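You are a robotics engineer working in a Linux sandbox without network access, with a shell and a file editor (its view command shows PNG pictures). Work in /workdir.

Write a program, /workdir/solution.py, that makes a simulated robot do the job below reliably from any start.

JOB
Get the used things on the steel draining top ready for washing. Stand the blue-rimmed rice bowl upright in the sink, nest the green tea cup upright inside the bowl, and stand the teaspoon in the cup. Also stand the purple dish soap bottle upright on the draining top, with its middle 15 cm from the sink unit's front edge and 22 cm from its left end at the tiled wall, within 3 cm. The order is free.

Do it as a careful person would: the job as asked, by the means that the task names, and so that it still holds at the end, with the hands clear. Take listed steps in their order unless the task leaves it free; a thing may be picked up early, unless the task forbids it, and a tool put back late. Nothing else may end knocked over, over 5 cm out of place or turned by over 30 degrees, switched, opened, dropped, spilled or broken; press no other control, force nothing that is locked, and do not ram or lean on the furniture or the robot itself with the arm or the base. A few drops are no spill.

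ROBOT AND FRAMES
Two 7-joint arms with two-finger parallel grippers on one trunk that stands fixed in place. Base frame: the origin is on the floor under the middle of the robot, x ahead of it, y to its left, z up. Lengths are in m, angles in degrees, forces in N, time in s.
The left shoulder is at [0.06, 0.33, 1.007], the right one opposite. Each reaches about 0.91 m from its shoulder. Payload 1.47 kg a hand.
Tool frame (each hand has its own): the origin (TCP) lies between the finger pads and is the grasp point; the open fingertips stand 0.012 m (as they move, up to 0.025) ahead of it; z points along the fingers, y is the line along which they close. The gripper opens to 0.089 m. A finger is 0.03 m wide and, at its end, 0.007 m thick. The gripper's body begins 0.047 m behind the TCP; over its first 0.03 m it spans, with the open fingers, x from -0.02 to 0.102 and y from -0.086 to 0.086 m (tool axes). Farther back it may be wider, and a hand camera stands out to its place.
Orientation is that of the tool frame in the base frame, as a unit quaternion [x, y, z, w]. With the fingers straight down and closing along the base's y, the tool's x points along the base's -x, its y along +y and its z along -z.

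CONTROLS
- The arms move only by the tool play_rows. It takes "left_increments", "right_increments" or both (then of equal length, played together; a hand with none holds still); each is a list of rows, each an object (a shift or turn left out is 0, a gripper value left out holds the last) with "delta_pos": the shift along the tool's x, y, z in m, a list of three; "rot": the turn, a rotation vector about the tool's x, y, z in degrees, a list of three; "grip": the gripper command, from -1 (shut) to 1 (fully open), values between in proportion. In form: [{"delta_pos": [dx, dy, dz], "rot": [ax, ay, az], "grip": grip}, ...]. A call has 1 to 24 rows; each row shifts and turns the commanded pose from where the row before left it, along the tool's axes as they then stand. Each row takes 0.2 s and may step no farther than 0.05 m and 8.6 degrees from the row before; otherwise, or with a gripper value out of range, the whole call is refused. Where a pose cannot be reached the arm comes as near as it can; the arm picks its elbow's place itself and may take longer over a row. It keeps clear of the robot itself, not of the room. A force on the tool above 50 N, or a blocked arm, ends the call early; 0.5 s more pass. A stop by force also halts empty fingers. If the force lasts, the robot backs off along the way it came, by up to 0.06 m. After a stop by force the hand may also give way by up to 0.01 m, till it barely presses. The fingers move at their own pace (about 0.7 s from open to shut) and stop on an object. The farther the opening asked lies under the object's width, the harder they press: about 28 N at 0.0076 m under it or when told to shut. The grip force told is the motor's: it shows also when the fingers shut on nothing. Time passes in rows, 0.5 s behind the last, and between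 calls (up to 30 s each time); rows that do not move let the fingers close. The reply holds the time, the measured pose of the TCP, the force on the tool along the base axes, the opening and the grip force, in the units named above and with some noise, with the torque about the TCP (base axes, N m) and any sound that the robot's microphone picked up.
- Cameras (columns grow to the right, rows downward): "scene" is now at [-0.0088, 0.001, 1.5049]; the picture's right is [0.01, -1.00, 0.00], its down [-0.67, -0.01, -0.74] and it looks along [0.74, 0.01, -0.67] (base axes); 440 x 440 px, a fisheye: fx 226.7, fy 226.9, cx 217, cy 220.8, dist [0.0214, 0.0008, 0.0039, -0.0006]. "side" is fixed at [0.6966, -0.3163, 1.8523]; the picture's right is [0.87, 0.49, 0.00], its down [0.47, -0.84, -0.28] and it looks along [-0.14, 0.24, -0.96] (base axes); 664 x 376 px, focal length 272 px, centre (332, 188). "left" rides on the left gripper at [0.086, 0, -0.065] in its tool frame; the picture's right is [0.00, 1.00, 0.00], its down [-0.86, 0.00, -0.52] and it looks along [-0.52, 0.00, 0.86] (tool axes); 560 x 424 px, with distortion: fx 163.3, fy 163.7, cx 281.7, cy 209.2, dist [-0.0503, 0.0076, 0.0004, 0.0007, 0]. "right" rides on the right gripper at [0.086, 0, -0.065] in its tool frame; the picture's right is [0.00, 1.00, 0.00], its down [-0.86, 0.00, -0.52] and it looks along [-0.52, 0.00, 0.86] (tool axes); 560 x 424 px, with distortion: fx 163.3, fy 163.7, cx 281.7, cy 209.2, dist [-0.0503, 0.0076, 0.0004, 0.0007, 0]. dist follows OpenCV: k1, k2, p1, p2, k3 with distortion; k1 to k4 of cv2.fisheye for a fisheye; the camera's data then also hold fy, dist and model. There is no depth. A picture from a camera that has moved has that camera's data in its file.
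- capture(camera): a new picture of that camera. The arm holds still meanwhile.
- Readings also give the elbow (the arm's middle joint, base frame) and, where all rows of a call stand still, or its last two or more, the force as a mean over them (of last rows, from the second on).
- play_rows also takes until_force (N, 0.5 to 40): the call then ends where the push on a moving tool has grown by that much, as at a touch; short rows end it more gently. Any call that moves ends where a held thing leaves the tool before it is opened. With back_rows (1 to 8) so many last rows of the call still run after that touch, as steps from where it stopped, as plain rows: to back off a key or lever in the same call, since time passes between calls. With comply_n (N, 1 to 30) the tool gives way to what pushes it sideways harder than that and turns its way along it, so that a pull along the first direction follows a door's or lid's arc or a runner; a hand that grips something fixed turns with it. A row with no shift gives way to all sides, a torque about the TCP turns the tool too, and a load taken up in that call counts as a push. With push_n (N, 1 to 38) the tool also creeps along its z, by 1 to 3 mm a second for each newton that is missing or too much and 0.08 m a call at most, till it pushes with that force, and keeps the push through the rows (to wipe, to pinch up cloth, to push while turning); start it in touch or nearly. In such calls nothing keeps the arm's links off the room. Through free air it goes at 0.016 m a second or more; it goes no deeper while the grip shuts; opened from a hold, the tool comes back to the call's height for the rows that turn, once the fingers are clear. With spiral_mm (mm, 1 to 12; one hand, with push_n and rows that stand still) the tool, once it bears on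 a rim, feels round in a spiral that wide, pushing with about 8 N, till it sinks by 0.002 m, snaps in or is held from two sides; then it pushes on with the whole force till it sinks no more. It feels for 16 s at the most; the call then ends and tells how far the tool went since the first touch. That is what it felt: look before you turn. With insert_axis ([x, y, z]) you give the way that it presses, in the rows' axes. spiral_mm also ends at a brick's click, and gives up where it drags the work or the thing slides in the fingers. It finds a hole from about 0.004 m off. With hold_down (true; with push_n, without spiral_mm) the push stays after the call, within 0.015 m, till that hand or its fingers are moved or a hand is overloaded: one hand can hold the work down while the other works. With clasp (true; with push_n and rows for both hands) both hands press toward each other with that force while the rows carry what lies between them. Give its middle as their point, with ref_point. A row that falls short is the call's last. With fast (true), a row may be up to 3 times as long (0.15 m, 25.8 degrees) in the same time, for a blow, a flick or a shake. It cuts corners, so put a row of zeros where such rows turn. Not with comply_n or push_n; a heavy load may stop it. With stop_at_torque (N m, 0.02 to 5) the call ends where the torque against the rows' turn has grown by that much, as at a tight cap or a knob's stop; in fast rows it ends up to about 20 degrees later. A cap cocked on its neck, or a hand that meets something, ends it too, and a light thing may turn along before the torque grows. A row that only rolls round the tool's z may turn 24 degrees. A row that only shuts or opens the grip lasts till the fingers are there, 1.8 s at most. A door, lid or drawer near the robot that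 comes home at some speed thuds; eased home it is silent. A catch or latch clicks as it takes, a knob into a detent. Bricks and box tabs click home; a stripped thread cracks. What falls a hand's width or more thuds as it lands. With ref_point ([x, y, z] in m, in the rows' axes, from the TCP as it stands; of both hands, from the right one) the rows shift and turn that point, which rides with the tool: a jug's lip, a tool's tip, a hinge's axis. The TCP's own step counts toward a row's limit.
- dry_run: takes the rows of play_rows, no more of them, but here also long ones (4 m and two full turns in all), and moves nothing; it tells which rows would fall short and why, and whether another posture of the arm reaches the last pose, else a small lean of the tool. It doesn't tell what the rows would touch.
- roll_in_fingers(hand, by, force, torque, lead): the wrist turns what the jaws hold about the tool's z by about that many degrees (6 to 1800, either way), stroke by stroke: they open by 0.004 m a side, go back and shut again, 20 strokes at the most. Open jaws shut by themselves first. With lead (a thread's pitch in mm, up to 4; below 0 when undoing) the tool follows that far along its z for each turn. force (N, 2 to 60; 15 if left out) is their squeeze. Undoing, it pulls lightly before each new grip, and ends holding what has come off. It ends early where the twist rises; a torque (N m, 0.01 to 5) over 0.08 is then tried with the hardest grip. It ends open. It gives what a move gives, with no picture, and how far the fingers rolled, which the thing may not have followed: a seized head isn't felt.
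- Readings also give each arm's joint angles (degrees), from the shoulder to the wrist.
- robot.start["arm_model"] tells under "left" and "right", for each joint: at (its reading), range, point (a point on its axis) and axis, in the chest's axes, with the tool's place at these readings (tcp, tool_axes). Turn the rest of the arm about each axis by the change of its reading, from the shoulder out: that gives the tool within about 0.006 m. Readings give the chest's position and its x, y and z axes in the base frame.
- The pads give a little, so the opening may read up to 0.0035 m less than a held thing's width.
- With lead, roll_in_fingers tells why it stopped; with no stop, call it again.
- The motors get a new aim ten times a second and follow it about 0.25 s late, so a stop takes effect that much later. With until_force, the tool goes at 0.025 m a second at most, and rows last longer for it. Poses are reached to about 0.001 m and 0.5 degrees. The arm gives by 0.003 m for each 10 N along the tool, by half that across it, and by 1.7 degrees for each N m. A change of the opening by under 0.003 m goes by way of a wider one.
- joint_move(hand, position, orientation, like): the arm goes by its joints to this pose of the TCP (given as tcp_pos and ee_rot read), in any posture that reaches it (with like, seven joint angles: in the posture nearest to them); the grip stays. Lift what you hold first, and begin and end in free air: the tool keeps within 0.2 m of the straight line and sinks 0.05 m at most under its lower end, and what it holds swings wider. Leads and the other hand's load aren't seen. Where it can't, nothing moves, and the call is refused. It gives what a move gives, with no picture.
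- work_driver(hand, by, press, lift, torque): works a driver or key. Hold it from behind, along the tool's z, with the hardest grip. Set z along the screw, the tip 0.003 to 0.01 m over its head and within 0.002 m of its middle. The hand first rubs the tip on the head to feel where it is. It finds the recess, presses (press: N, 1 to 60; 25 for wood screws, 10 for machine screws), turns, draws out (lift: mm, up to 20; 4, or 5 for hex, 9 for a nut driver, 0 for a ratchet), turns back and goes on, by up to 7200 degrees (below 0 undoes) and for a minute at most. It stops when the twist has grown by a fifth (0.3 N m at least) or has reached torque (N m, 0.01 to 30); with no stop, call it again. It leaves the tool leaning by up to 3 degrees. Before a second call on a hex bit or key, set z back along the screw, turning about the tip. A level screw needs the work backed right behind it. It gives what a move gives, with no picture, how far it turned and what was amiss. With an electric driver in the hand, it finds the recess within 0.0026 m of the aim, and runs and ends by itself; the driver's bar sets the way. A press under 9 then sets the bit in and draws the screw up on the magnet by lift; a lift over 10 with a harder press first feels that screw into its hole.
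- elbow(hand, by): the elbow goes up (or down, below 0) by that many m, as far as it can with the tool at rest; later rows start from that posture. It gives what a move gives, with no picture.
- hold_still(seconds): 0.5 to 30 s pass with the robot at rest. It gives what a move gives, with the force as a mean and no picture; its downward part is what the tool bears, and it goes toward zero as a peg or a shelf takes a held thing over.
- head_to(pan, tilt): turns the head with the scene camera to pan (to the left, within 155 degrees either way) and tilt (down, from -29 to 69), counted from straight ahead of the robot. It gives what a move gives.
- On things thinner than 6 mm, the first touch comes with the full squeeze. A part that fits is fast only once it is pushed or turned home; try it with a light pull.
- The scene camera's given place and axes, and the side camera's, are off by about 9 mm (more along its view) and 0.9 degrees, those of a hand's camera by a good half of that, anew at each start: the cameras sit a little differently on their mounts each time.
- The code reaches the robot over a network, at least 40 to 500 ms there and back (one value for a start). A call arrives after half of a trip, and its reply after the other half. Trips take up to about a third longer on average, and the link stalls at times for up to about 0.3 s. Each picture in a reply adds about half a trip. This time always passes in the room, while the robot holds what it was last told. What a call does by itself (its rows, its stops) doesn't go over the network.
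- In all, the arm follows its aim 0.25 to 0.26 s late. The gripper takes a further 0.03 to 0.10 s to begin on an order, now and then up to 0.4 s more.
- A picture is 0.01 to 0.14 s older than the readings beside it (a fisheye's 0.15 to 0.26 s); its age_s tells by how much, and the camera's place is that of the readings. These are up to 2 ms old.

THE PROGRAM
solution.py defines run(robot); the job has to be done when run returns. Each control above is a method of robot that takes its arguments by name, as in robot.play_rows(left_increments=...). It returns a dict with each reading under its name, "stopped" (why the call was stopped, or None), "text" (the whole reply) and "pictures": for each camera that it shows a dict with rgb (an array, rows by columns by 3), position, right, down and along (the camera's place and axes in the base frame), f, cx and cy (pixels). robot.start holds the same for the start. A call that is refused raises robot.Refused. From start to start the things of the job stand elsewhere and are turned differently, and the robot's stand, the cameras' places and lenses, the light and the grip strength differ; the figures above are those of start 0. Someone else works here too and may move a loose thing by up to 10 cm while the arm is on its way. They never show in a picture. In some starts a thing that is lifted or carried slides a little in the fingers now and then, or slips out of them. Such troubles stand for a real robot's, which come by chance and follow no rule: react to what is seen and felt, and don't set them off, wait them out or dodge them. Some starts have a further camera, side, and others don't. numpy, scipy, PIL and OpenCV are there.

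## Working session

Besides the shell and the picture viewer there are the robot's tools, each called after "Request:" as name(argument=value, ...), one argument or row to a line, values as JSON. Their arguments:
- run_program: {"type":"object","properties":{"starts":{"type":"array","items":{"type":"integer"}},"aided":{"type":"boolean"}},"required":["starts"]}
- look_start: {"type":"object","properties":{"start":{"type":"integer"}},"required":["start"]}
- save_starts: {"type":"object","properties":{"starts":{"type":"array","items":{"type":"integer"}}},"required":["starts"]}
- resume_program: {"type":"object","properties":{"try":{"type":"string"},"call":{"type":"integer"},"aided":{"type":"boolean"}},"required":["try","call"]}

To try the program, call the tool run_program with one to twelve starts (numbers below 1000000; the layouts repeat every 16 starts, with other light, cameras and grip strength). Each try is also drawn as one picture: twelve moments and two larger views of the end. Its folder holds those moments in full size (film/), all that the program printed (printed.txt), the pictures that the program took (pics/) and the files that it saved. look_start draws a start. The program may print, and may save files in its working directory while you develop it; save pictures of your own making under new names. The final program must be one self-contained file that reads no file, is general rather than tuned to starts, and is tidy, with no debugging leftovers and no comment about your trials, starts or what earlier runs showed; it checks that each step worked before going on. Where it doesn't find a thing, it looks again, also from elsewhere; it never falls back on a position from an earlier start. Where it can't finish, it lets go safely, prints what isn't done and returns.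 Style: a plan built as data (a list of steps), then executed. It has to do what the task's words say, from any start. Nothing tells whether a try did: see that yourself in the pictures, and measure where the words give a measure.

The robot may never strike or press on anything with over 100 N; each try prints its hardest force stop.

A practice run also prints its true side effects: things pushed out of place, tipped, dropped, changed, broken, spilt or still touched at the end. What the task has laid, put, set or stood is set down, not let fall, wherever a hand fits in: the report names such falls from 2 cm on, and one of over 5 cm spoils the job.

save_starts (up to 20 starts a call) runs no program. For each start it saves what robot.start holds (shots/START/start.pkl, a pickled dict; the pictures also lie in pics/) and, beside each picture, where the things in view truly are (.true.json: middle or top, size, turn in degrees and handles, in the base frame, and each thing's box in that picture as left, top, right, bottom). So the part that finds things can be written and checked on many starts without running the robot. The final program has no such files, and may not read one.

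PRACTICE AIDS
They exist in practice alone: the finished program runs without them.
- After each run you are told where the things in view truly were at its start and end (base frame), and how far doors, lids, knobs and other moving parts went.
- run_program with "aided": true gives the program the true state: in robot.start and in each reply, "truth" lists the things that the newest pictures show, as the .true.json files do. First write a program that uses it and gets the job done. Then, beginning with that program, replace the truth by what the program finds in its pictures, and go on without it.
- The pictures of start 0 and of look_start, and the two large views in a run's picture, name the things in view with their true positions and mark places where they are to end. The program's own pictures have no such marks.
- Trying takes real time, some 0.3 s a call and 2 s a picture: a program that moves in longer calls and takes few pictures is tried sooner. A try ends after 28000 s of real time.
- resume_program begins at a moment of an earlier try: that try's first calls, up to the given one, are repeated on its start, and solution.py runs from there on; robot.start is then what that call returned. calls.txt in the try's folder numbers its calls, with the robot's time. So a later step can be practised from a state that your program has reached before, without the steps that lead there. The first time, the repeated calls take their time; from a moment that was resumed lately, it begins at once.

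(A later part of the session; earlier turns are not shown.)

```bash
cd /workdir && cat src/10_geometry.py src/20_room.py src/25_things.py
```

```text
"""Stack the used bowl, cup and spoon in the sink and stand the soap on the draining top.

Lengths are in metres. Poses are 4 x 4 matrices in the base frame, often many of them stacked.
"""
import copy
import itertools
from collections import namedtuple

import cv2
import numpy as np
from scipy import ndimage
from scipy.optimize import least_squares
from scipy.spatial import cKDTree
from scipy.spatial.transform import Rotation


class Trouble(Exception):
    """Something did not go as planned; the step may be tried again."""


class Moved(Trouble):
    """A thing is not where it was when the move was planned."""


class NoRoute(Trouble):
    """A held thing cannot be carried where it should go."""


class Refusal(Trouble):
    """The robot has refused a call, and nothing has moved."""


# ---------------------------------------------------------------- geometry

AHEAD, LEFT, UP = np.eye(3)


def unit(v):
    return v / np.linalg.norm(v, axis=-1, keepdims=True)


def pose(rotation=np.eye(3), position=np.zeros(3)):
    rotation, position = np.asarray(rotation, float), np.asarray(position, float)
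    out = np.zeros(np.broadcast_shapes(rotation.shape[:-2], position.shape[:-1]) + (4, 4))
    out[..., :3, :3], out[..., :3, 3], out[..., 3, 3] = rotation, position, 1.0
    return out


def shift(vector):
    return pose(position=vector)


def turn(axis, degrees):
    """Pose that turns about an axis through the origin."""
    vector = np.radians(np.asarray(degrees, float))[..., None] * axis
    return pose(Rotation.from_rotvec(vector).as_matrix())


def nudge(values):
    """Pose from a shift and a rotation vector in degrees."""
    return pose(Rotation.from_rotvec(values[..., 3:], degrees=True).as_matrix(), values[..., :3])


def inverse(frame):
    return np.linalg.inv(frame)


def carry(frame, points):
    """Points of one frame in its parent's axes; a stack of frames gives a stack of point lists."""
    origin = frame[:3, 3] if frame.ndim == 2 else frame[..., None, :3, 3]
    return np.asarray(points, float) @ np.swapaxes(frame[..., :3, :3], -1, -2) + origin


def difference(start, end):
    """Shift and rotation vector, in base axes, that lead from start to end."""
    rotation = end[..., :3, :3] @ np.swapaxes(start[..., :3, :3], -1, -2)
    return end[..., :3, 3] - start[..., :3, 3], Rotation.from_matrix(rotation).as_rotvec()


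def apart(start, end):
    """Distance and angle in degrees between poses."""
    move, spin = difference(start, end)
    return np.linalg.norm(move, axis=-1), np.degrees(np.linalg.norm(spin, axis=-1))


def blend(start, end, share):
    move, spin = difference(start, end)
    return pose(Rotation.from_rotvec(spin * share).as_matrix() @ start[..., :3, :3],
                start[..., :3, 3] + move * share)


def tilt_of(frame):
    return np.degrees(np.arccos(np.clip(frame[..., 2, 2], -1, 1)))


def heading_of(vector):
    return np.degrees(np.arctan2(vector[1], vector[0]))


def tool_attitude(heading, lean, roll=0.0):
    """Fingers down with the camera toward heading, then leant toward the camera and rolled.

    With a lean above 0 the fingers point toward the heading and the camera is on top.
    """
    return turn(UP, heading) @ turn(AHEAD, roll) @ turn(LEFT, -np.asarray(lean)) @ turn(AHEAD, 180)


def combinations(*choices):
    """Every combination of the choices, as one array per choice."""
    return np.array(list(itertools.product(*choices)), float).T


def circle(radius, height, count=48):
    angle = np.linspace(0, 2 * np.pi, count, endpoint=False)
    return np.stack([radius * np.cos(angle), radius * np.sin(angle), np.full(count, height)], 1)


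def rounded(points, half):
    """A ring of points pulled apart into a rectangle with round corners."""
    return points + np.sign(np.round(points, 9)) * [*half, 0]


def corners_of(xs, ys, zs):
    return combinations(xs, ys, zs).T


def box_distance(points, low, high):
    outside = np.maximum(np.asarray(low) - points, points - np.asarray(high))
    return np.linalg.norm(np.maximum(outside, 0), axis=-1) + np.minimum(outside.max(-1), 0)


def cylinder_distance(points, start, end, radius):
    start, end = np.asarray(start, float), np.asarray(end, float)
    offset = points - (start + end) / 2
    along = offset @ unit(end - start)
    side = np.sqrt(np.maximum((offset ** 2).sum(-1) - along ** 2, 0)) - radius
    cap = np.abs(along) - np.linalg.norm(end - start) / 2
    return np.hypot(np.maximum(side, 0), np.maximum(cap, 0)) + np.minimum(np.maximum(side, cap), 0)


def shell_distance(points, profile, half):
    """Distance from a wall, twice half thick, turned about z from a profile of radii and heights."""
    flat = np.stack([np.hypot(points[..., 0], points[..., 1]), points[..., 2]], -1)[..., None, :] - profile[:-1]
    along = np.diff(profile, axis=0)
    share = np.clip((flat * along).sum(-1) / (along ** 2).sum(-1), 0, 1)
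    return np.linalg.norm(flat - share[..., None] * along, axis=-1).min(-1) - half


# ---------------------------------------------------------------- the sink unit and its fittings
# Unit frame: origin on the floor under the middle of the front edge, x to the back, y to the left.

TOP, SINK_FLOOR = 0.80, 0.64
LEFT_END, RIGHT_END, DEPTH = 0.494, -0.5, 0.55
SINK_MIDDLE, SINK_HALF = np.array([0.245, -0.146]), np.array([0.198, 0.294])
SINK_CORNER, SINK_TAPER = 0.10, 0.035
DRAIN, DRAIN_RADIUS = np.array([0.291, -0.147, 0.635]), 0.0842
LID, LID_RADIUS = np.array([0.403, 0.418, TOP]), 0.073
FITTING_BOXES = [
    ((0.485, -0.5, 0.7), (0.6, 0.5, 0.89)),         # back ledge
    ((0.415, -0.05, 1.005), (0.6, 0.245, 1.40)),    # water heater
    ((0.385, 0.015, 1.055), (0.42, 0.085, 1.13)),   # its dial
    ((0.43, 0.09, 0.87), (0.6, 0.5, 1.04)),         # gas hose and cocks
    ((0.465, -0.23, 0.90), (0.6, 0.09, 1.07)),      # tap and water valve
    ((0.13, -0.5, 1.085), (0.21, -0.445, 1.31)),    # sponge on its hook
    ((0.28, 0.26, 1.28), (0.6, 0.45, 1.60)),        # cloths on their rail
    ((0.07, 0.435, 1.415), (0.125, 0.5, 1.50)),     # empty hook
]
FITTING_CYLINDERS = [
    ((0.44, 0.115, 0.95), (0.385, 0.075, 1.005), 0.02),     # outlet hose
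    ((0.395, 0.09, 0.997), (0.355, -0.005, 1.044), 0.022),
    ((0.36, 0.01, 1.042), (0.33, -0.115, 1.036), 0.022),
    ((0.329, -0.115, 1.04), (0.329, -0.115, 0.893), 0.033),  # its head and lever
    ((0.48, -0.175, 0.922), (0.375, -0.293, 0.91), 0.026),  # spout
    (LID, LID + 0.028 * UP, LID_RADIUS),
]
ROBOT_BOXES = [((-0.25, -0.46, 0.0), (0.2, 0.46, 0.745))]
ROBOT_CYLINDERS = [((-0.1, 0, 0.7), (-0.1, 0, 1.45), 0.1), ((-0.05, 0, 1.38), (-0.05, 0, 1.65), 0.11)]


def inside_sink(points):
    """How far points of the unit frame lie inside the sink's side walls; below 0 outside."""
    narrowing = SINK_TAPER * np.clip((TOP - points[..., 2]) / (TOP - SINK_FLOOR), 0, 1)
    corner = np.abs(points[..., :2] - SINK_MIDDLE) - SINK_HALF + SINK_CORNER
    outside = np.linalg.norm(np.maximum(corner, 0), axis=-1) + np.minimum(corner.max(-1), 0)
    return SINK_CORNER - outside - narrowing


def surface_distance(points):
    """Distance of unit-frame points from the top and the sink's floor and sides."""
    height = points[..., 2] - TOP
    free = np.maximum(inside_sink(points), -points[..., 0])
    beside = np.where(free > 0, np.hypot(free, np.maximum(height, 0)), np.maximum(height, free))
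    return np.minimum(beside, points[..., 2] - SINK_FLOOR)


def fitting_distance(points):
    """Distance of unit-frame points from the walls and all that is fixed to them."""
    nearest = np.minimum(np.minimum(LEFT_END - points[..., 1], points[..., 1] - RIGHT_END), DEPTH - points[..., 0])
    for box in FITTING_BOXES:
        nearest = np.minimum(nearest, box_distance(points, *box))
    for cylinder in FITTING_CYLINDERS:
        nearest = np.minimum(nearest, cylinder_distance(points, *cylinder))
    return nearest


# ---------------------------------------------------------------- the things of the job
# A thing's frame has its origin under its middle and z up as it normally stands or lies.

FINGER_MARGIN = 0.003       # room to keep round the fingers and what they hold

# How a coloured thing shows: the points that its outline runs round, and how its colour runs from
# inside that outline to outside it.
Look = namedtuple("Look", "hull profile")
RIM, EDGE = (-0.6, 1, -0.4), (1, 0, -1)

# The play of a thing in the fingers, by the kind of its sides: along and about the level line in the
# pads, the line across them, and the steepest line in them.
ROUND, STRAIGHT = (0.008, 0.002, 0.008, 3, 10, 6), (0.003, 0.001, 0.008, 0, 4, 3)


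class Thing:
    """What a thing looks like, what room it takes, how it can rest, and where it was last seen.

    Its colour is the weights of red, green and blue that bring it out; it has a look from above and one from elsewhere.
    """

    def __init__(self, name, parts, balls, rests, colour=None, looks=None, play=None, axis=UP):
        self.name, self.parts, self.rests = name, parts, rests
        self.colour, self.looks, self.play = colour, looks, play
        self.spheres = np.array([(*centre, radius, FINGER_MARGIN) for ring, radius in balls for centre in ring])
        self.middle = (self.spheres[:, :3].min(0) + self.spheres[:, :3].max(0)) / 2
        self.ends = self.middle + np.outer((-0.5, 0.5), axis) * np.ptp(self.spheres[:, :3] @ axis)
        self.pose, self.doubt = None, np.inf

    @property
    def centre(self):
        return carry(self.pose, self.middle)

    @property
    def lies_flat(self):
        return np.ptp(carry(self.pose, self.ends)[:, 2]) < 0.02

    def look(self, in_camera):
        """How it shows at this pose in a camera's frame."""
        from_above = unit(carry(in_camera, self.ends[1])) @ in_camera[:3, 2] < -0.3
        return self.looks[0 if from_above else 1]

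    def stray(self, place):
        """How far its ends would lie, at that pose, from where they were last seen."""
        return np.linalg.norm(carry(place, self.ends) - carry(self.pose, self.ends), axis=1).max()

    def rest_near(self, place):
        """The way of resting that is most like that pose."""
        return max(self.rests, key=lambda rest: rest[2, :3] @ place[2, :3])

    def distance(self, points):
        local = carry(inverse(self.pose), points)
        return np.min([measure(local, *sizes) for measure, *sizes in self.parts], axis=0)

    def lowest(self, places):
        """Height of its lowest point at each of these poses."""
        return (carry(places, self.spheres[:, :3])[..., 2] - self.spheres[:, 3]).min(-1)

    def carried(self, in_hand):
        """Its spheres in the tool frame."""
        return np.column_stack([carry(in_hand, self.spheres[:, :3]), self.spheres[:, 3:]])


def dish(name, colour, outside, floor, lying, side=None):
    """An open round dish with a coloured rim, from its outer profile of radii and heights."""
    wall = np.vstack([(0, floor - 0.002), (outside[1][0] - 0.004, floor - 0.002), np.subtract(outside[2:], (0.002, 0))])
    balls = [(circle(radius - 0.004, max(height - 0.003, 0.005), 12), 0.004) for radius, height in outside[::2]]
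    rim = Look(circle(wall[-1, 0], wall[-1, 1] - 0.0005), RIM)
    return Thing(name, [(shell_distance, wall, 0.002)], balls, [np.eye(4), lying], colour, [rim, side or rim], ROUND)


BOWL_FLOOR, CUP_FLOOR = 0.008, 0.008
BOWL_RIM, CUP_RIM = (0.0578, 0.06), (0.0328, 0.078)
BODY_HEIGHT, BOTTLE_HALF, CAP_RADIUS, SPOUT_RADIUS = 0.148, (0.029, 0.02), 0.013, 0.0055
SPOON_TIP, SCOOP_MIDDLE = np.array([0.066, 0, 0.007]), 0.0455


def rice_bowl():
    outside = [(0.023, 0.005), (0.0374, 0.018), (0.0435, 0.03), (0.051, 0.045), BOWL_RIM]
    return dish("bowl", (-5, 0, 5), outside, BOWL_FLOOR, shift(0.061 * UP) @ turn(AHEAD, 180))


def tea_cup():
    outside = [(0.0246, 0.004), (0.0268, 0.012), (0.030, 0.04), (0.0315, 0.058), CUP_RIM]
    side = Look(np.vstack([circle(*ring, 24) for ring in ((0.023, 0), (0.029, 0.012), (0.031, CUP_RIM[1]))]), EDGE)
    return dish("cup", (-6, 12, -6), outside, CUP_FLOOR, shift(0.029 * UP) @ turn(AHEAD, 88), side)


def soap_bottle():
    x, y = BOTTLE_HALF
    parts = [(box_distance, (-x, -y, 0), (x, y, 0.15)), (cylinder_distance, 0.15 * UP, 0.17 * UP, CAP_RADIUS),
             (cylinder_distance, 0.17 * UP, 0.189 * UP, SPOUT_RADIUS)]
    balls = [(corners_of((-0.022, 0.022), (-0.013, 0.013), np.linspace(0.008, 0.143, 6)), 0.007),
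             (np.outer((0.011, 0.16, 0.18), UP), 0.011)]
    hull = np.vstack([rounded(circle(radius, height, 20), (0.016, 0.0074))
                      for radius, inset in ((0.0065, 0), (0.01, 0.002), (0.012, 0.007))
                      for height in (0.006 + inset, BODY_HEIGHT - inset)])
    rests = [np.eye(4), shift(y * UP) @ turn(AHEAD, 90), shift(x * UP) @ turn(LEFT, 90)]
    return Thing("bottle", parts, balls, rests, (2, -4, 2), [Look(hull, EDGE)] * 2, STRAIGHT)


def teaspoon():
    parts = [(box_distance, (-0.063, -0.005, 0), (-0.01, 0.005, 0.004)),
             (box_distance, (-0.01, -0.003, 0), (0.024, 0.003, 0.007)),
             (box_distance, (0.024, -0.013, 0), (0.066, 0.013, 0.008))]
    balls = [(np.linspace((-0.06, 0, 0.004), (0.02, 0, 0.005), 9), 0.003),
             ([(0.045, -0.009, 0.005), (0.045, 0.009, 0.005), (0.056, -0.005, 0.005), (0.056, 0.005, 0.005),
               (0.033, 0, 0.005), (0.062, 0, 0.005)], 0.003)]
    return Thing("spoon", parts, balls, [np.eye(4)], axis=AHEAD)
```

```bash
cd /workdir && cat src/40_view.py src/45_finding.py
```

```text
# ---------------------------------------------------------------- pictures

CAMERA_MOUNT = shift([0.086, 0, -0.065]) @ turn(LEFT, -31.1) @ turn(UP, 90)


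class View:
    """One picture, split into brightness and tint, and the place it was taken from."""

    def __init__(self, picture, arm=None):
        self.arm, self.fisheye = arm, picture.get("model") == "fisheye"
        self.focal, self.dist = picture["f"], np.array(picture["dist"], float)
        self.lens = np.array([[self.focal, 0, picture["cx"]], [0, picture["fy"], picture["cy"]], [0, 0, 1]])
        axes = np.transpose([picture["right"], picture["down"], picture["along"]])
        self.given = pose(Rotation.from_matrix(axes).as_matrix(), picture["position"])
        rgb = picture["rgb"].astype(np.float32)
        grey = rgb.mean(-1, keepdims=True)
        plain = (grey[..., 0] > 45) & (grey[..., 0] < 200)
        rgb /= np.median((rgb / (grey + 1))[plain], axis=0)
        grey = rgb.mean(-1, keepdims=True)
        self.brightness = np.log(grey[..., 0] + 15)
        self.detail = self.brightness - cv2.GaussianBlur(self.brightness, None, 3.5)
        self.tint = cv2.GaussianBlur((rgb - grey) / (grey + 30), None, 0.5)
        self.warmth = self.tint @ np.float32([1.2, 0, -1.2])
        self.size = np.array(grey.shape[1::-1])
        self.hidden = np.zeros(grey.shape[:2], np.uint8)
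        if arm:
            self.tool, self.opening = self.given @ inverse(CAMERA_MOUNT), arm.reading("opening")
            self.hide(carry(self.tool, hand_shape(self.opening)))

    @property
    def place(self):
        """The camera's pose, with what has been learnt of how it sits on its mount."""
        return self.given @ self.arm.camera_error if self.arm else self.given

    def project(self, points):
        """Pixels of base-frame points; those behind the camera fall far outside."""
        x, y, z = np.moveaxis(carry(inverse(self.place), points), -1, 0)
        k = self.dist
        if self.fisheye:
            angle = np.arctan2(np.hypot(x, y), z)
            scale = angle * np.polyval([*k[::-1], 1], angle ** 2) / (np.hypot(x, y) + 1e-9)
            x, y = x * scale, y * scale
        else:
            depth = np.maximum(z, np.hypot(x, y) / 3 + 1e-9)
            x, y = x / depth, y / depth
            square = x * x + y * y
            scale = np.polyval([k[4], k[1], k[0], 1], square) + 2 * (k[2] * y + k[3] * x)
            x, y = x * scale + k[3] * square, y * scale + k[2] * square
        return np.stack([x, y], -1) * np.diag(self.lens)[:2] + self.lens[:2, 2]

    def rays(self, pixels):
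        """Unit directions, in the camera's axes, of pixels."""
        pixels = np.asarray(pixels, float).reshape(-1, 1, 2)
        if self.fisheye:
            flat = cv2.fisheye.undistortPoints(pixels, self.lens, self.dist)
        else:
            flat = cv2.undistortPointsIter(pixels, self.lens, self.dist, None, None, (cv2.TERM_CRITERIA_COUNT, 25, 0))
        return unit(np.column_stack([flat[:, 0], np.ones(len(flat))]))

    def hide(self, solids):
        """Leave out what convex solids, each given by its corners, cover in the picture."""
        self.hidden = self.hidden.copy()
        for corners in solids:
            if carry(inverse(self.place), corners)[:, 2].max() > 0:
                hull = cv2.convexHull(np.rint(self.project(corners)).astype(np.int32))
                cv2.fillConvexPoly(self.hidden, hull, 1)
                cv2.polylines(self.hidden, [hull], True, 1, 5)
        return self

    def sample(self, layer, pixels, outside=np.nan):
        where = np.moveaxis(pixels[..., ::-1], -1, 0)
        return ndimage.map_coordinates(layer, where, order=1, cval=outside, output=np.float32)

    def read(self, layer, points):
        """A layer's values at base-frame points; NaN where the picture does not show them."""
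        pixels = self.project(points)
        return np.where(self.shows(pixels), self.sample(layer, pixels), np.nan)

    def shows(self, pixels):
        """Which pixels lie well inside the picture and are not hidden."""
        inside = ((pixels > 2) & (pixels < self.size - 3)).all(-1)
        return inside & (self.sample(self.hidden, pixels, 1) == 0)

    def coloured(self, colour):
        """A layer that is about 1 or more where the picture has this colour, and 0 where it is grey."""
        return np.maximum(self.tint @ np.float32(colour), -0.3)

    def meets_level(self, ray, height):
        """Where a ray of the camera crosses a height."""
        direction = self.place[:3, :3] @ ray
        return self.place[:3, 3] + direction * (height - self.place[2, 3]) / min(direction[2], -0.02)


def hand_shape(opening):
    """The parts of the gripper that its camera sees, as the corners of convex solids in the tool frame."""
    side, depth = finger_pivot(opening)
    pad = opening / 2

    def joined(near, far):
        return np.vstack([corners_of((-x, x), ys, (z,)) for x, ys, z in (near, far)])

    half = np.array([joined((.016, (pad, pad + .013), depth + .03), (.016, (pad, pad + .007), depth + .061)),
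                     joined((.016, (pad + .004, side + .012), depth), (.016, (pad, pad + .013), depth + .03)),
                     joined((.016, (.01, .06), -.07), (.016, (pad + .004, side + .012), depth)),
                     joined((.04, (0, .06), -.085), (.021, (0, .045), -.046))])
    return np.concatenate([half, half * [1, -1, 1]])


# ---------------------------------------------------------------- finding by edges

PITCH = 0.002           # of the grids on which a level is searched
LEAST_TINT = 0.3        # how strong a colour must be to count
PIXEL_WEIGHT = 0.3      # of one point of an outline, whose errors are not its own alone


def best_of(score, poses):
    """The pose that scores highest, and its score."""
    scores = np.concatenate([score(poses[first:first + 2000]) for first in range(0, len(poses), 2000)])
    return poses[np.argmax(scores)], scores.max()


def around(start, steps, reach=1):
    """A grid of poses about the start: steps along and about its axes, so many to either side."""
    reach = np.broadcast_to(reach, 6) * (np.asarray(steps) > 0)
    return start @ nudge(combinations(*[np.arange(-n, n + 1) for n in reach]).T * steps)


def climb(score, start, steps, rounds=3):
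    """Improve a pose in ever smaller steps; tells it and its score."""
    for k in range(3 * rounds):
        start, value = best_of(score, around(start, np.divide(steps, 2 ** (k // 3))))
    return start, value


def flattened(view, layer, corner, shape, height):
    """A layer of the picture as it lies on a level grid."""
    return view.read(layer, carry(corner, np.dstack([*np.indices(shape) * PITCH, np.full(shape, height)])))


def summits(scores, most):
    """Rows and columns of the highest peaks."""
    cells = np.argwhere((scores == ndimage.maximum_filter(scores, 7)) & (scores > 0))
    return cells[np.argsort(-scores[tuple(cells.T)])[:most]]


def contrast(view, layer, poses, high, low, full):
    """For each pose, how much higher a layer is at some of its points than at their partners: -1 to 1."""
    gap = view.read(layer, carry(poses, high)) - view.read(layer, carry(poses, low))
    return np.nan_to_num(np.tanh(gap / full)).mean(-1)


# A fingertip's outline from its pad's front middle: both ends of an edge, and the way out across it.
FINGER_EDGES = [
    ((.015, .0075, -.036), (.015, .0074, -.019), (0, 1, 0)), ((.015, .0066, -.014), (.015, .0067, -.003), (0, 1, 0)),
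    ((.014, .0055, -.0013), (.014, .002, -.0013), (0, 0, 1)), ((.011, 0, -.001), (-.013, 0, -.001), (0, -1, 0)),
    ((-.015, -.0001, -.004), (-.015, -.0003, -.034), (0, -1, 0)),
]


def camera_error(views):
    """How a hand's camera sits off its mount, from where its pictures show the dark fingertips."""
    edge = np.vstack([np.linspace(start, end, 6) for start, end, _ in FINGER_EDGES])
    out = np.repeat([way for _, _, way in FINGER_EDGES], 6, axis=0)

    def score(errors, gap):
        total = 0
        for view in views:
            tip = edge + [0, view.opening / 2, fingertip_reach(view.opening)]
            tools = view.place @ inverse(CAMERA_MOUNT @ errors)
            grey = np.exp(view.brightness)
            outer, inner = (view.sample(grey, view.project(carry(tools, np.vstack([side, side * [1, -1, 1]]))))
                            for side in (tip + gap * out, tip - gap * out))
            total += np.nan_to_num(np.tanh((outer - inner) / 40)).mean(-1)
        return total / len(views)

    rough, _ = best_of(lambda errors: score(errors, 0.002), around(np.eye(4), [0.002] * 3 + [0] * 3, 8))
    return climb(lambda errors: score(errors, 0.0008), rough, [0.0008] * 3 + [0, 0, 0.4])[0]


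def unit_score(views, poses, gap):
    """How well the pictures show the warm-tinted sink and sealing strips, the dark drain and the front edge there."""
    inner, outer = (rounded(circle(0.111 + side, TOP, 40), (0.0956, 0.189)) + [*SINK_MIDDLE, 0] for side in (-gap, gap))
    strips = corners_of(np.linspace(0.03, 0.3, 8), (LEFT_END + 0.001, RIGHT_END + 0.001), [TOP])
    beside = strips - np.sign(strips) * (0.005 + gap) * LEFT
    floor, drain = (circle(DRAIN_RADIUS + side, 0, 20) + DRAIN for side in (gap, -gap))
    edge, before = (corners_of([side], np.linspace(-0.45, 0.45, 24), [TOP]) for side in (gap, -gap))
    features = [(0.35, "warmth", inner, outer, 0.06), (0.15, "warmth", strips, beside, 0.08),
                (0.25, "brightness", floor, drain, 0.5), (0.25, "brightness", edge, before, 0.4)]
    return sum(weight * contrast(view, getattr(view, layer), poses, *feature)
               for weight, layer, *feature in features for view in views) / len(views)


def find_unit(views, near=None):
    """The sink unit's pose and how sure that is."""
    if near is None:
        grid = around(shift(0.35 * AHEAD), [0.02, 0.02, 0, 0, 0, 3], [11, 6, 0, 0, 0, 3])
        near, _ = best_of(lambda poses: unit_score(views, poses, 0.016), grid)
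    grid = around(near, [0.005, 0.005, 0, 0, 0, 1], [6, 5, 0, 0, 0, 3])
    near, _ = best_of(lambda poses: unit_score(views, poses, 0.007), grid)
    return climb(lambda poses: unit_score(views, poses, 0.005), near, [0.002, 0.002, 0, 0, 0, 0.4], 2)


def spoon_outline():
    """Points round the spoon and their outward normals, in five parts: sides of handle and scoop, and ends."""
    def scoop(angle):
        return np.column_stack([SCOOP_MIDDLE + 0.021 * np.cos(angle), 0.014 * np.sin(angle), 0.0075 + 0 * angle,
                                unit(np.column_stack([2 * np.cos(angle), 3 * np.sin(angle), 0 * angle]))])

    handle = np.linspace((-0.06, 0.005, 0.0014, *LEFT), (0.017, 0.0024, 0.0056, *LEFT), 12)
    end = np.linspace((-0.0635, -0.003, 0.001, *-AHEAD), (-0.0635, 0.003, 0.001, *-AHEAD), 4)
    sides = [part * np.tile([1, side, 1], 2) for part in (handle, scoop(np.linspace(0.7, 2.55, 12))) for side in (1, -1)]
    return np.hsplit(np.vstack(sides + [scoop(np.linspace(-0.55, 0.55, 8)), end]), 2)


SPOON_EDGE, SPOON_OUT = spoon_outline()


def edge_agreement(view, layer, points, outward, along):
    """How clearly a layer falls outward across an edge at these points: -1 to 1, NaN where hidden."""
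    pixels = view.project(points)
    tangent = unit(view.project(points + 0.001 * along) - pixels + 1e-9)
    normal = tangent[..., ::-1] * [1, -1]
    normal *= np.sign(((view.project(points + 0.001 * outward) - pixels) * normal).sum(-1, keepdims=True))
    gap = 0.8 + 0.0007 * view.focal / np.linalg.norm(points - view.place[:3, 3], axis=-1, keepdims=True)
    fall, drift = (view.sample(layer, pixels - gap * way) - view.sample(layer, pixels + gap * way)
                   for way in (normal, tangent))
    clearness = np.maximum(fall ** 2 - drift ** 2, 0) / (fall ** 2 + drift ** 2 + 0.05 ** 2)
    return np.where(view.shows(pixels), np.sign(fall) * clearness, np.nan)


def spoon_edges(view, poses):
    """For each pose and point of the spoon's outline, how clear an edge the picture shows there: 0 to 1."""
    outward = SPOON_OUT @ np.swapaxes(poses[:, :3, :3], 1, 2)
    along = np.cross(poses[:, None, :3, 2], outward)
    agreement = edge_agreement(view, view.detail, carry(poses, SPOON_EDGE), outward, along)
    return np.maximum(agreement, -0.5 * agreement)


def mean_shown(values, least):
    """The mean of what is not hidden; with fewer than the least number of values, the missing count as 0."""
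    return np.nansum(values, -1) / np.maximum(np.isfinite(values).sum(-1), least)


def spoon_score(view, poses):
    """For each pose, how well the picture shows every part of the spoon there: 0 to 1."""
    parts = mean_shown(spoon_edges(view, poses).reshape(len(poses), 5, -1), 8)
    return np.maximum(parts, 0.02).prod(-1) ** 0.2


def spoon_in_fingers(view, start):
    """The held spoon's pose, which may have slid or swung from the start, and how well the picture shows it."""
    pads = view.tool @ shift((fingertip_reach(view.opening) - 0.004) * UP)

    def score(frames):
        distance, angle = apart(pads, frames)
        return mean_shown(spoon_edges(view, frames @ inverse(pads) @ start), 30) - 5 * distance - angle / 150

    rough, _ = best_of(score, around(pads, [0.002, 0.0015, 0.002, 0, 2, 0], [6, 1, 4, 0, 14, 0]))
    found, value = climb(score, rough, [0.001, 0.001, 0.001, 1, 1, 1], 2)
    return found @ inverse(pads) @ start, value


def standing_spoon(view, cup):
    """The spoon's likeliest pose leaning in the cup, by its pale handle, and how well the picture shows that."""
    turned, out, aside, width = combinations(range(0, 360, 3), np.arange(-4, 3) * 0.004, (-0.008, 0, 0.008), (1, 0.5))
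    tips = np.column_stack([out, aside, 0 * out + CUP_FLOOR])
    down = unit(tips - [CUP_RIM[0] - 0.005, 0, CUP_RIM[1]])
    side = unit(np.cross(UP, down))
    poses = cup @ turn(UP, turned) @ pose(np.stack([down, side, np.cross(down, side)], -1), tips) @ shift(-SPOON_TIP)
    handle = carry(poses, SPOON_EDGE[:9] * [1, 0, 1])
    along = poses[:, None, :3, 0]
    across = np.cross(along, unit(handle - view.place[:3, 3]))
    paleness = view.brightness - 3 * np.abs(view.warmth)
    sides = [edge_agreement(view, paleness, handle + way * width[:, None, None] * SPOON_EDGE[:9, 1:2], way, along)
             for way in (unit(across), -unit(across))]
    scores = np.nan_to_num(np.minimum(*sides)).mean(-1) * (np.linalg.norm(across[:, 4], axis=-1) > 0.25)
    return poses[np.argmax(scores)], scores.max()


def lying_spoons(view, corner, free):
    """Likely poses of the spoon lying on a level: free marks the cells of a grid where it may."""
    flat = flattened(view, view.detail, corner, free.shape, 0.005)
    slope = np.nan_to_num(np.gradient(flat, axis=0) + 1j * np.gradient(flat, axis=1))
    slope /= np.hypot(np.abs(slope), 0.03)
    layers = np.float32([slope.real, slope.imag, (slope ** 2).real, (slope ** 2).imag])
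    half, yaws, scores = int(0.07 / PITCH), np.arange(0, 360, 6), []
    for frame in turn(UP, yaws):
        rows, columns = np.rint(carry(frame, SPOON_EDGE)[:, :2] / PITCH).astype(int).T + half
        out = carry(frame, SPOON_OUT) @ [1, 1j, 0]
        kernels = np.zeros((4, 2 * half + 1, 2 * half + 1), np.float32)
        kernels[:, rows, columns] = -out.real / 2, -out.imag / 2, (out ** 2).real, (out ** 2).imag
        scores.append(sum(cv2.filter2D(layer, -1, kernel) for layer, kernel in zip(layers, kernels)) * free)
    yaw = yaws[np.argmax(scores, axis=0)]
    return [corner @ shift([row * PITCH, column * PITCH, 0]) @ turn(UP, yaw[row, column])
            for row, column in summits(np.max(scores, axis=0), 8)]


# ---------------------------------------------------------------- finding by colour

def silhouette(points):
    """Corner rays of the cone from the origin round the points, and the outward normal before each."""
    rays = unit(points)
    middle = unit(rays.mean(0))
    right = unit(np.cross(middle, [0.3, 0.9, 0.1]))
    flat = rays @ np.transpose([right, np.cross(middle, right)]) / np.maximum(rays @ middle, 0.02)[:, None]
    corners = rays[cv2.convexHull(flat.astype(np.float32), returnPoints=False)[:, 0]]
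    normals = unit(np.cross(corners, np.roll(corners, 1, 0)) + 1e-15)
    return corners, normals * -np.sign(normals @ middle)[:, None]


def outline_matches(view, thing, place, reach):
    """Rays to the thing's real outline within reach (pixels) of where it would run there, and the share so met."""
    in_camera = inverse(view.place) @ place
    look = thing.look(in_camera)
    hull = carry(in_camera, look.hull)
    corners, normals = silhouette(hull)
    before = np.roll(corners, 1, 0)
    lengths = np.linalg.norm(corners - before, axis=1)
    marks = np.linspace(0, lengths.sum(), 80, endpoint=False)
    side = np.searchsorted(np.cumsum(lengths), marks, side="right")
    share = (np.cumsum(lengths)[side] - marks) / lengths[side]
    rays = unit(corners[side] + (before - corners)[side] * share[:, None])
    millimetre = 0.001 * view.focal / np.linalg.norm(hull.mean(0))
    gap, reach = int(4 + 3 * millimetre), int(2 * (reach + 0.7 * millimetre))
    steps = np.arange(-reach - 2 * gap, reach + 2 * gap + 1)
    probes = rays[:, None] + normals[side, None] * steps[:, None] / (2 * view.focal)
    values = view.read(view.coloured(thing.colour), carry(view.place, probes))
    values = ndimage.convolve1d(values, np.hanning(gap // 2 * 2 + 1) / (gap // 2), axis=1)
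    response = sum(weight * np.roll(values, k * gap, 1) for k, weight in zip((1, 0, -1), look.profile))
    peaks = (response > np.maximum(np.roll(response, 1, 1), np.roll(response, -1, 1))) & (response > LEAST_TINT)
    merit = np.where(peaks & (np.abs(steps) <= reach), response * (1 - 0.4 * np.abs(steps) / reach), 0)
    met = np.flatnonzero(merit.max(1) > 0)
    shown = np.isfinite(response[:, len(steps) // 2]).sum()
    return unit(probes[met, merit.argmax(1)[met]]), min(len(met) / max(shown, 32), 1)


def fit_outline(view, thing, start, freedom, pivot=None, gates=(12, 5, 2.5)):
    """Fit the thing to its coloured outline; tells its pose and the share of the outline that matches.

    freedom is how far it may well lie off along and about the axes of pivot (the base's, at its middle).
    """
    pivot = shift(carry(start, thing.middle)) if pivot is None else pivot
    spread = np.diag(freedom)[np.asarray(freedom) > 0]
    values, to_camera, in_pivot = np.zeros(len(spread)), inverse(view.place), inverse(pivot) @ start

    def placed(values):
        return pivot @ nudge(values @ spread) @ in_pivot

    def misfit(values, rays, look):
        normals = silhouette(carry(to_camera @ placed(values), look.hull))[1]
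        return np.concatenate([(rays @ normals.T).max(1) * view.focal * PIXEL_WEIGHT, values])

    for gate in gates:
        rays, _ = outline_matches(view, thing, placed(values), gate)
        if len(rays) < 12:
            return start, 0.0
        values = least_squares(misfit, values + 1e-3, args=(rays, thing.look(to_camera @ placed(values))),
                               loss="soft_l1", f_scale=gate / 20, diff_step=1e-3, max_nfev=10).x
    return placed(values), outline_matches(view, thing, placed(values), 1)[1]


def coloured_in_fingers(view, thing, start):
    """The held thing's pose, which may have slid down or swung from the start, and how well the picture shows it."""
    across = view.tool[:3, 1]
    level = unit(np.cross(across, UP))
    pads, fits = pose(np.transpose([level, across, np.cross(level, across)]), view.tool[:3, 3]), []
    for slide, swing in itertools.product((0, 0.012), (0, -15, 15)):
        guess = pads @ shift(-slide * UP) @ turn(LEFT, swing) @ inverse(pads) @ start
        found, match = fit_outline(view, thing, guess, thing.play, pads)
        fits.append((found, match - 4 * slide - np.arccos(min(found[:3, 2] @ start[:3, 2], 1))))
        if fits[-1][1] > 0.85:
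            break
    return max(fits, key=lambda fit: fit[1])


def standing_dishes(view, dish, corner, free):
    """Likely poses of the dish upright on a level: free marks the cells of a grid where it may stand."""
    radius, _, height = dish.looks[0].hull[0]
    flat = np.tanh(np.nan_to_num(flattened(view, view.coloured(dish.colour), corner, free.shape, height)))
    half = int(radius / PITCH) + 5
    off_rim = np.hypot(*(np.indices((2 * half + 1,) * 2) - half)) - radius / PITCH
    kernel = (1 - (off_rim / 1.5) ** 2) * np.exp(-(off_rim / 1.5) ** 2 / 2)
    scores = cv2.filter2D(flat, -1, kernel) * free
    return [corner @ shift([row * PITCH, column * PITCH, 0]) for row, column in summits(scores, 2)]


def cap_foremost(view, bottle):
    """A lying bottle's pose or that end for end, whichever has its cap where the picture shows one."""
    poses = np.array([bottle, bottle @ shift(BODY_HEIGHT * UP) @ turn(bottle[2, :3], 180)])
    heights = np.linspace(0.153, 0.186, 12)
    cap, along = carry(poses, np.outer(heights, UP)), poses[:, None, :3, 2]
    across = unit(np.cross(along, cap - view.place[:3, 3]))
    radii = np.where(heights < 0.17, CAP_RADIUS, SPOUT_RADIUS)[:, None]
    edges = np.hstack([edge_agreement(view, view.detail, cap + way * radii, way, along) for way in (across, -across)])
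    return poses[np.argmax(np.nan_to_num(np.maximum(edges, -0.5 * edges), nan=0.15).mean(-1))]


def patch_middles(view, colour):
    """Rays to the middles of the largest patches of a colour."""
    mask = cv2.morphologyEx(np.uint8(view.coloured(colour) > 2 * LEAST_TINT), cv2.MORPH_CLOSE, np.ones((7, 7)))
    _, _, sizes, middles = cv2.connectedComponentsWithStats(mask * (view.hidden == 0))
    return [view.rays(middles[k])[0] for k in 1 + np.argsort(-sizes[1:, -1])[:2] if sizes[k, -1] > 60]
```

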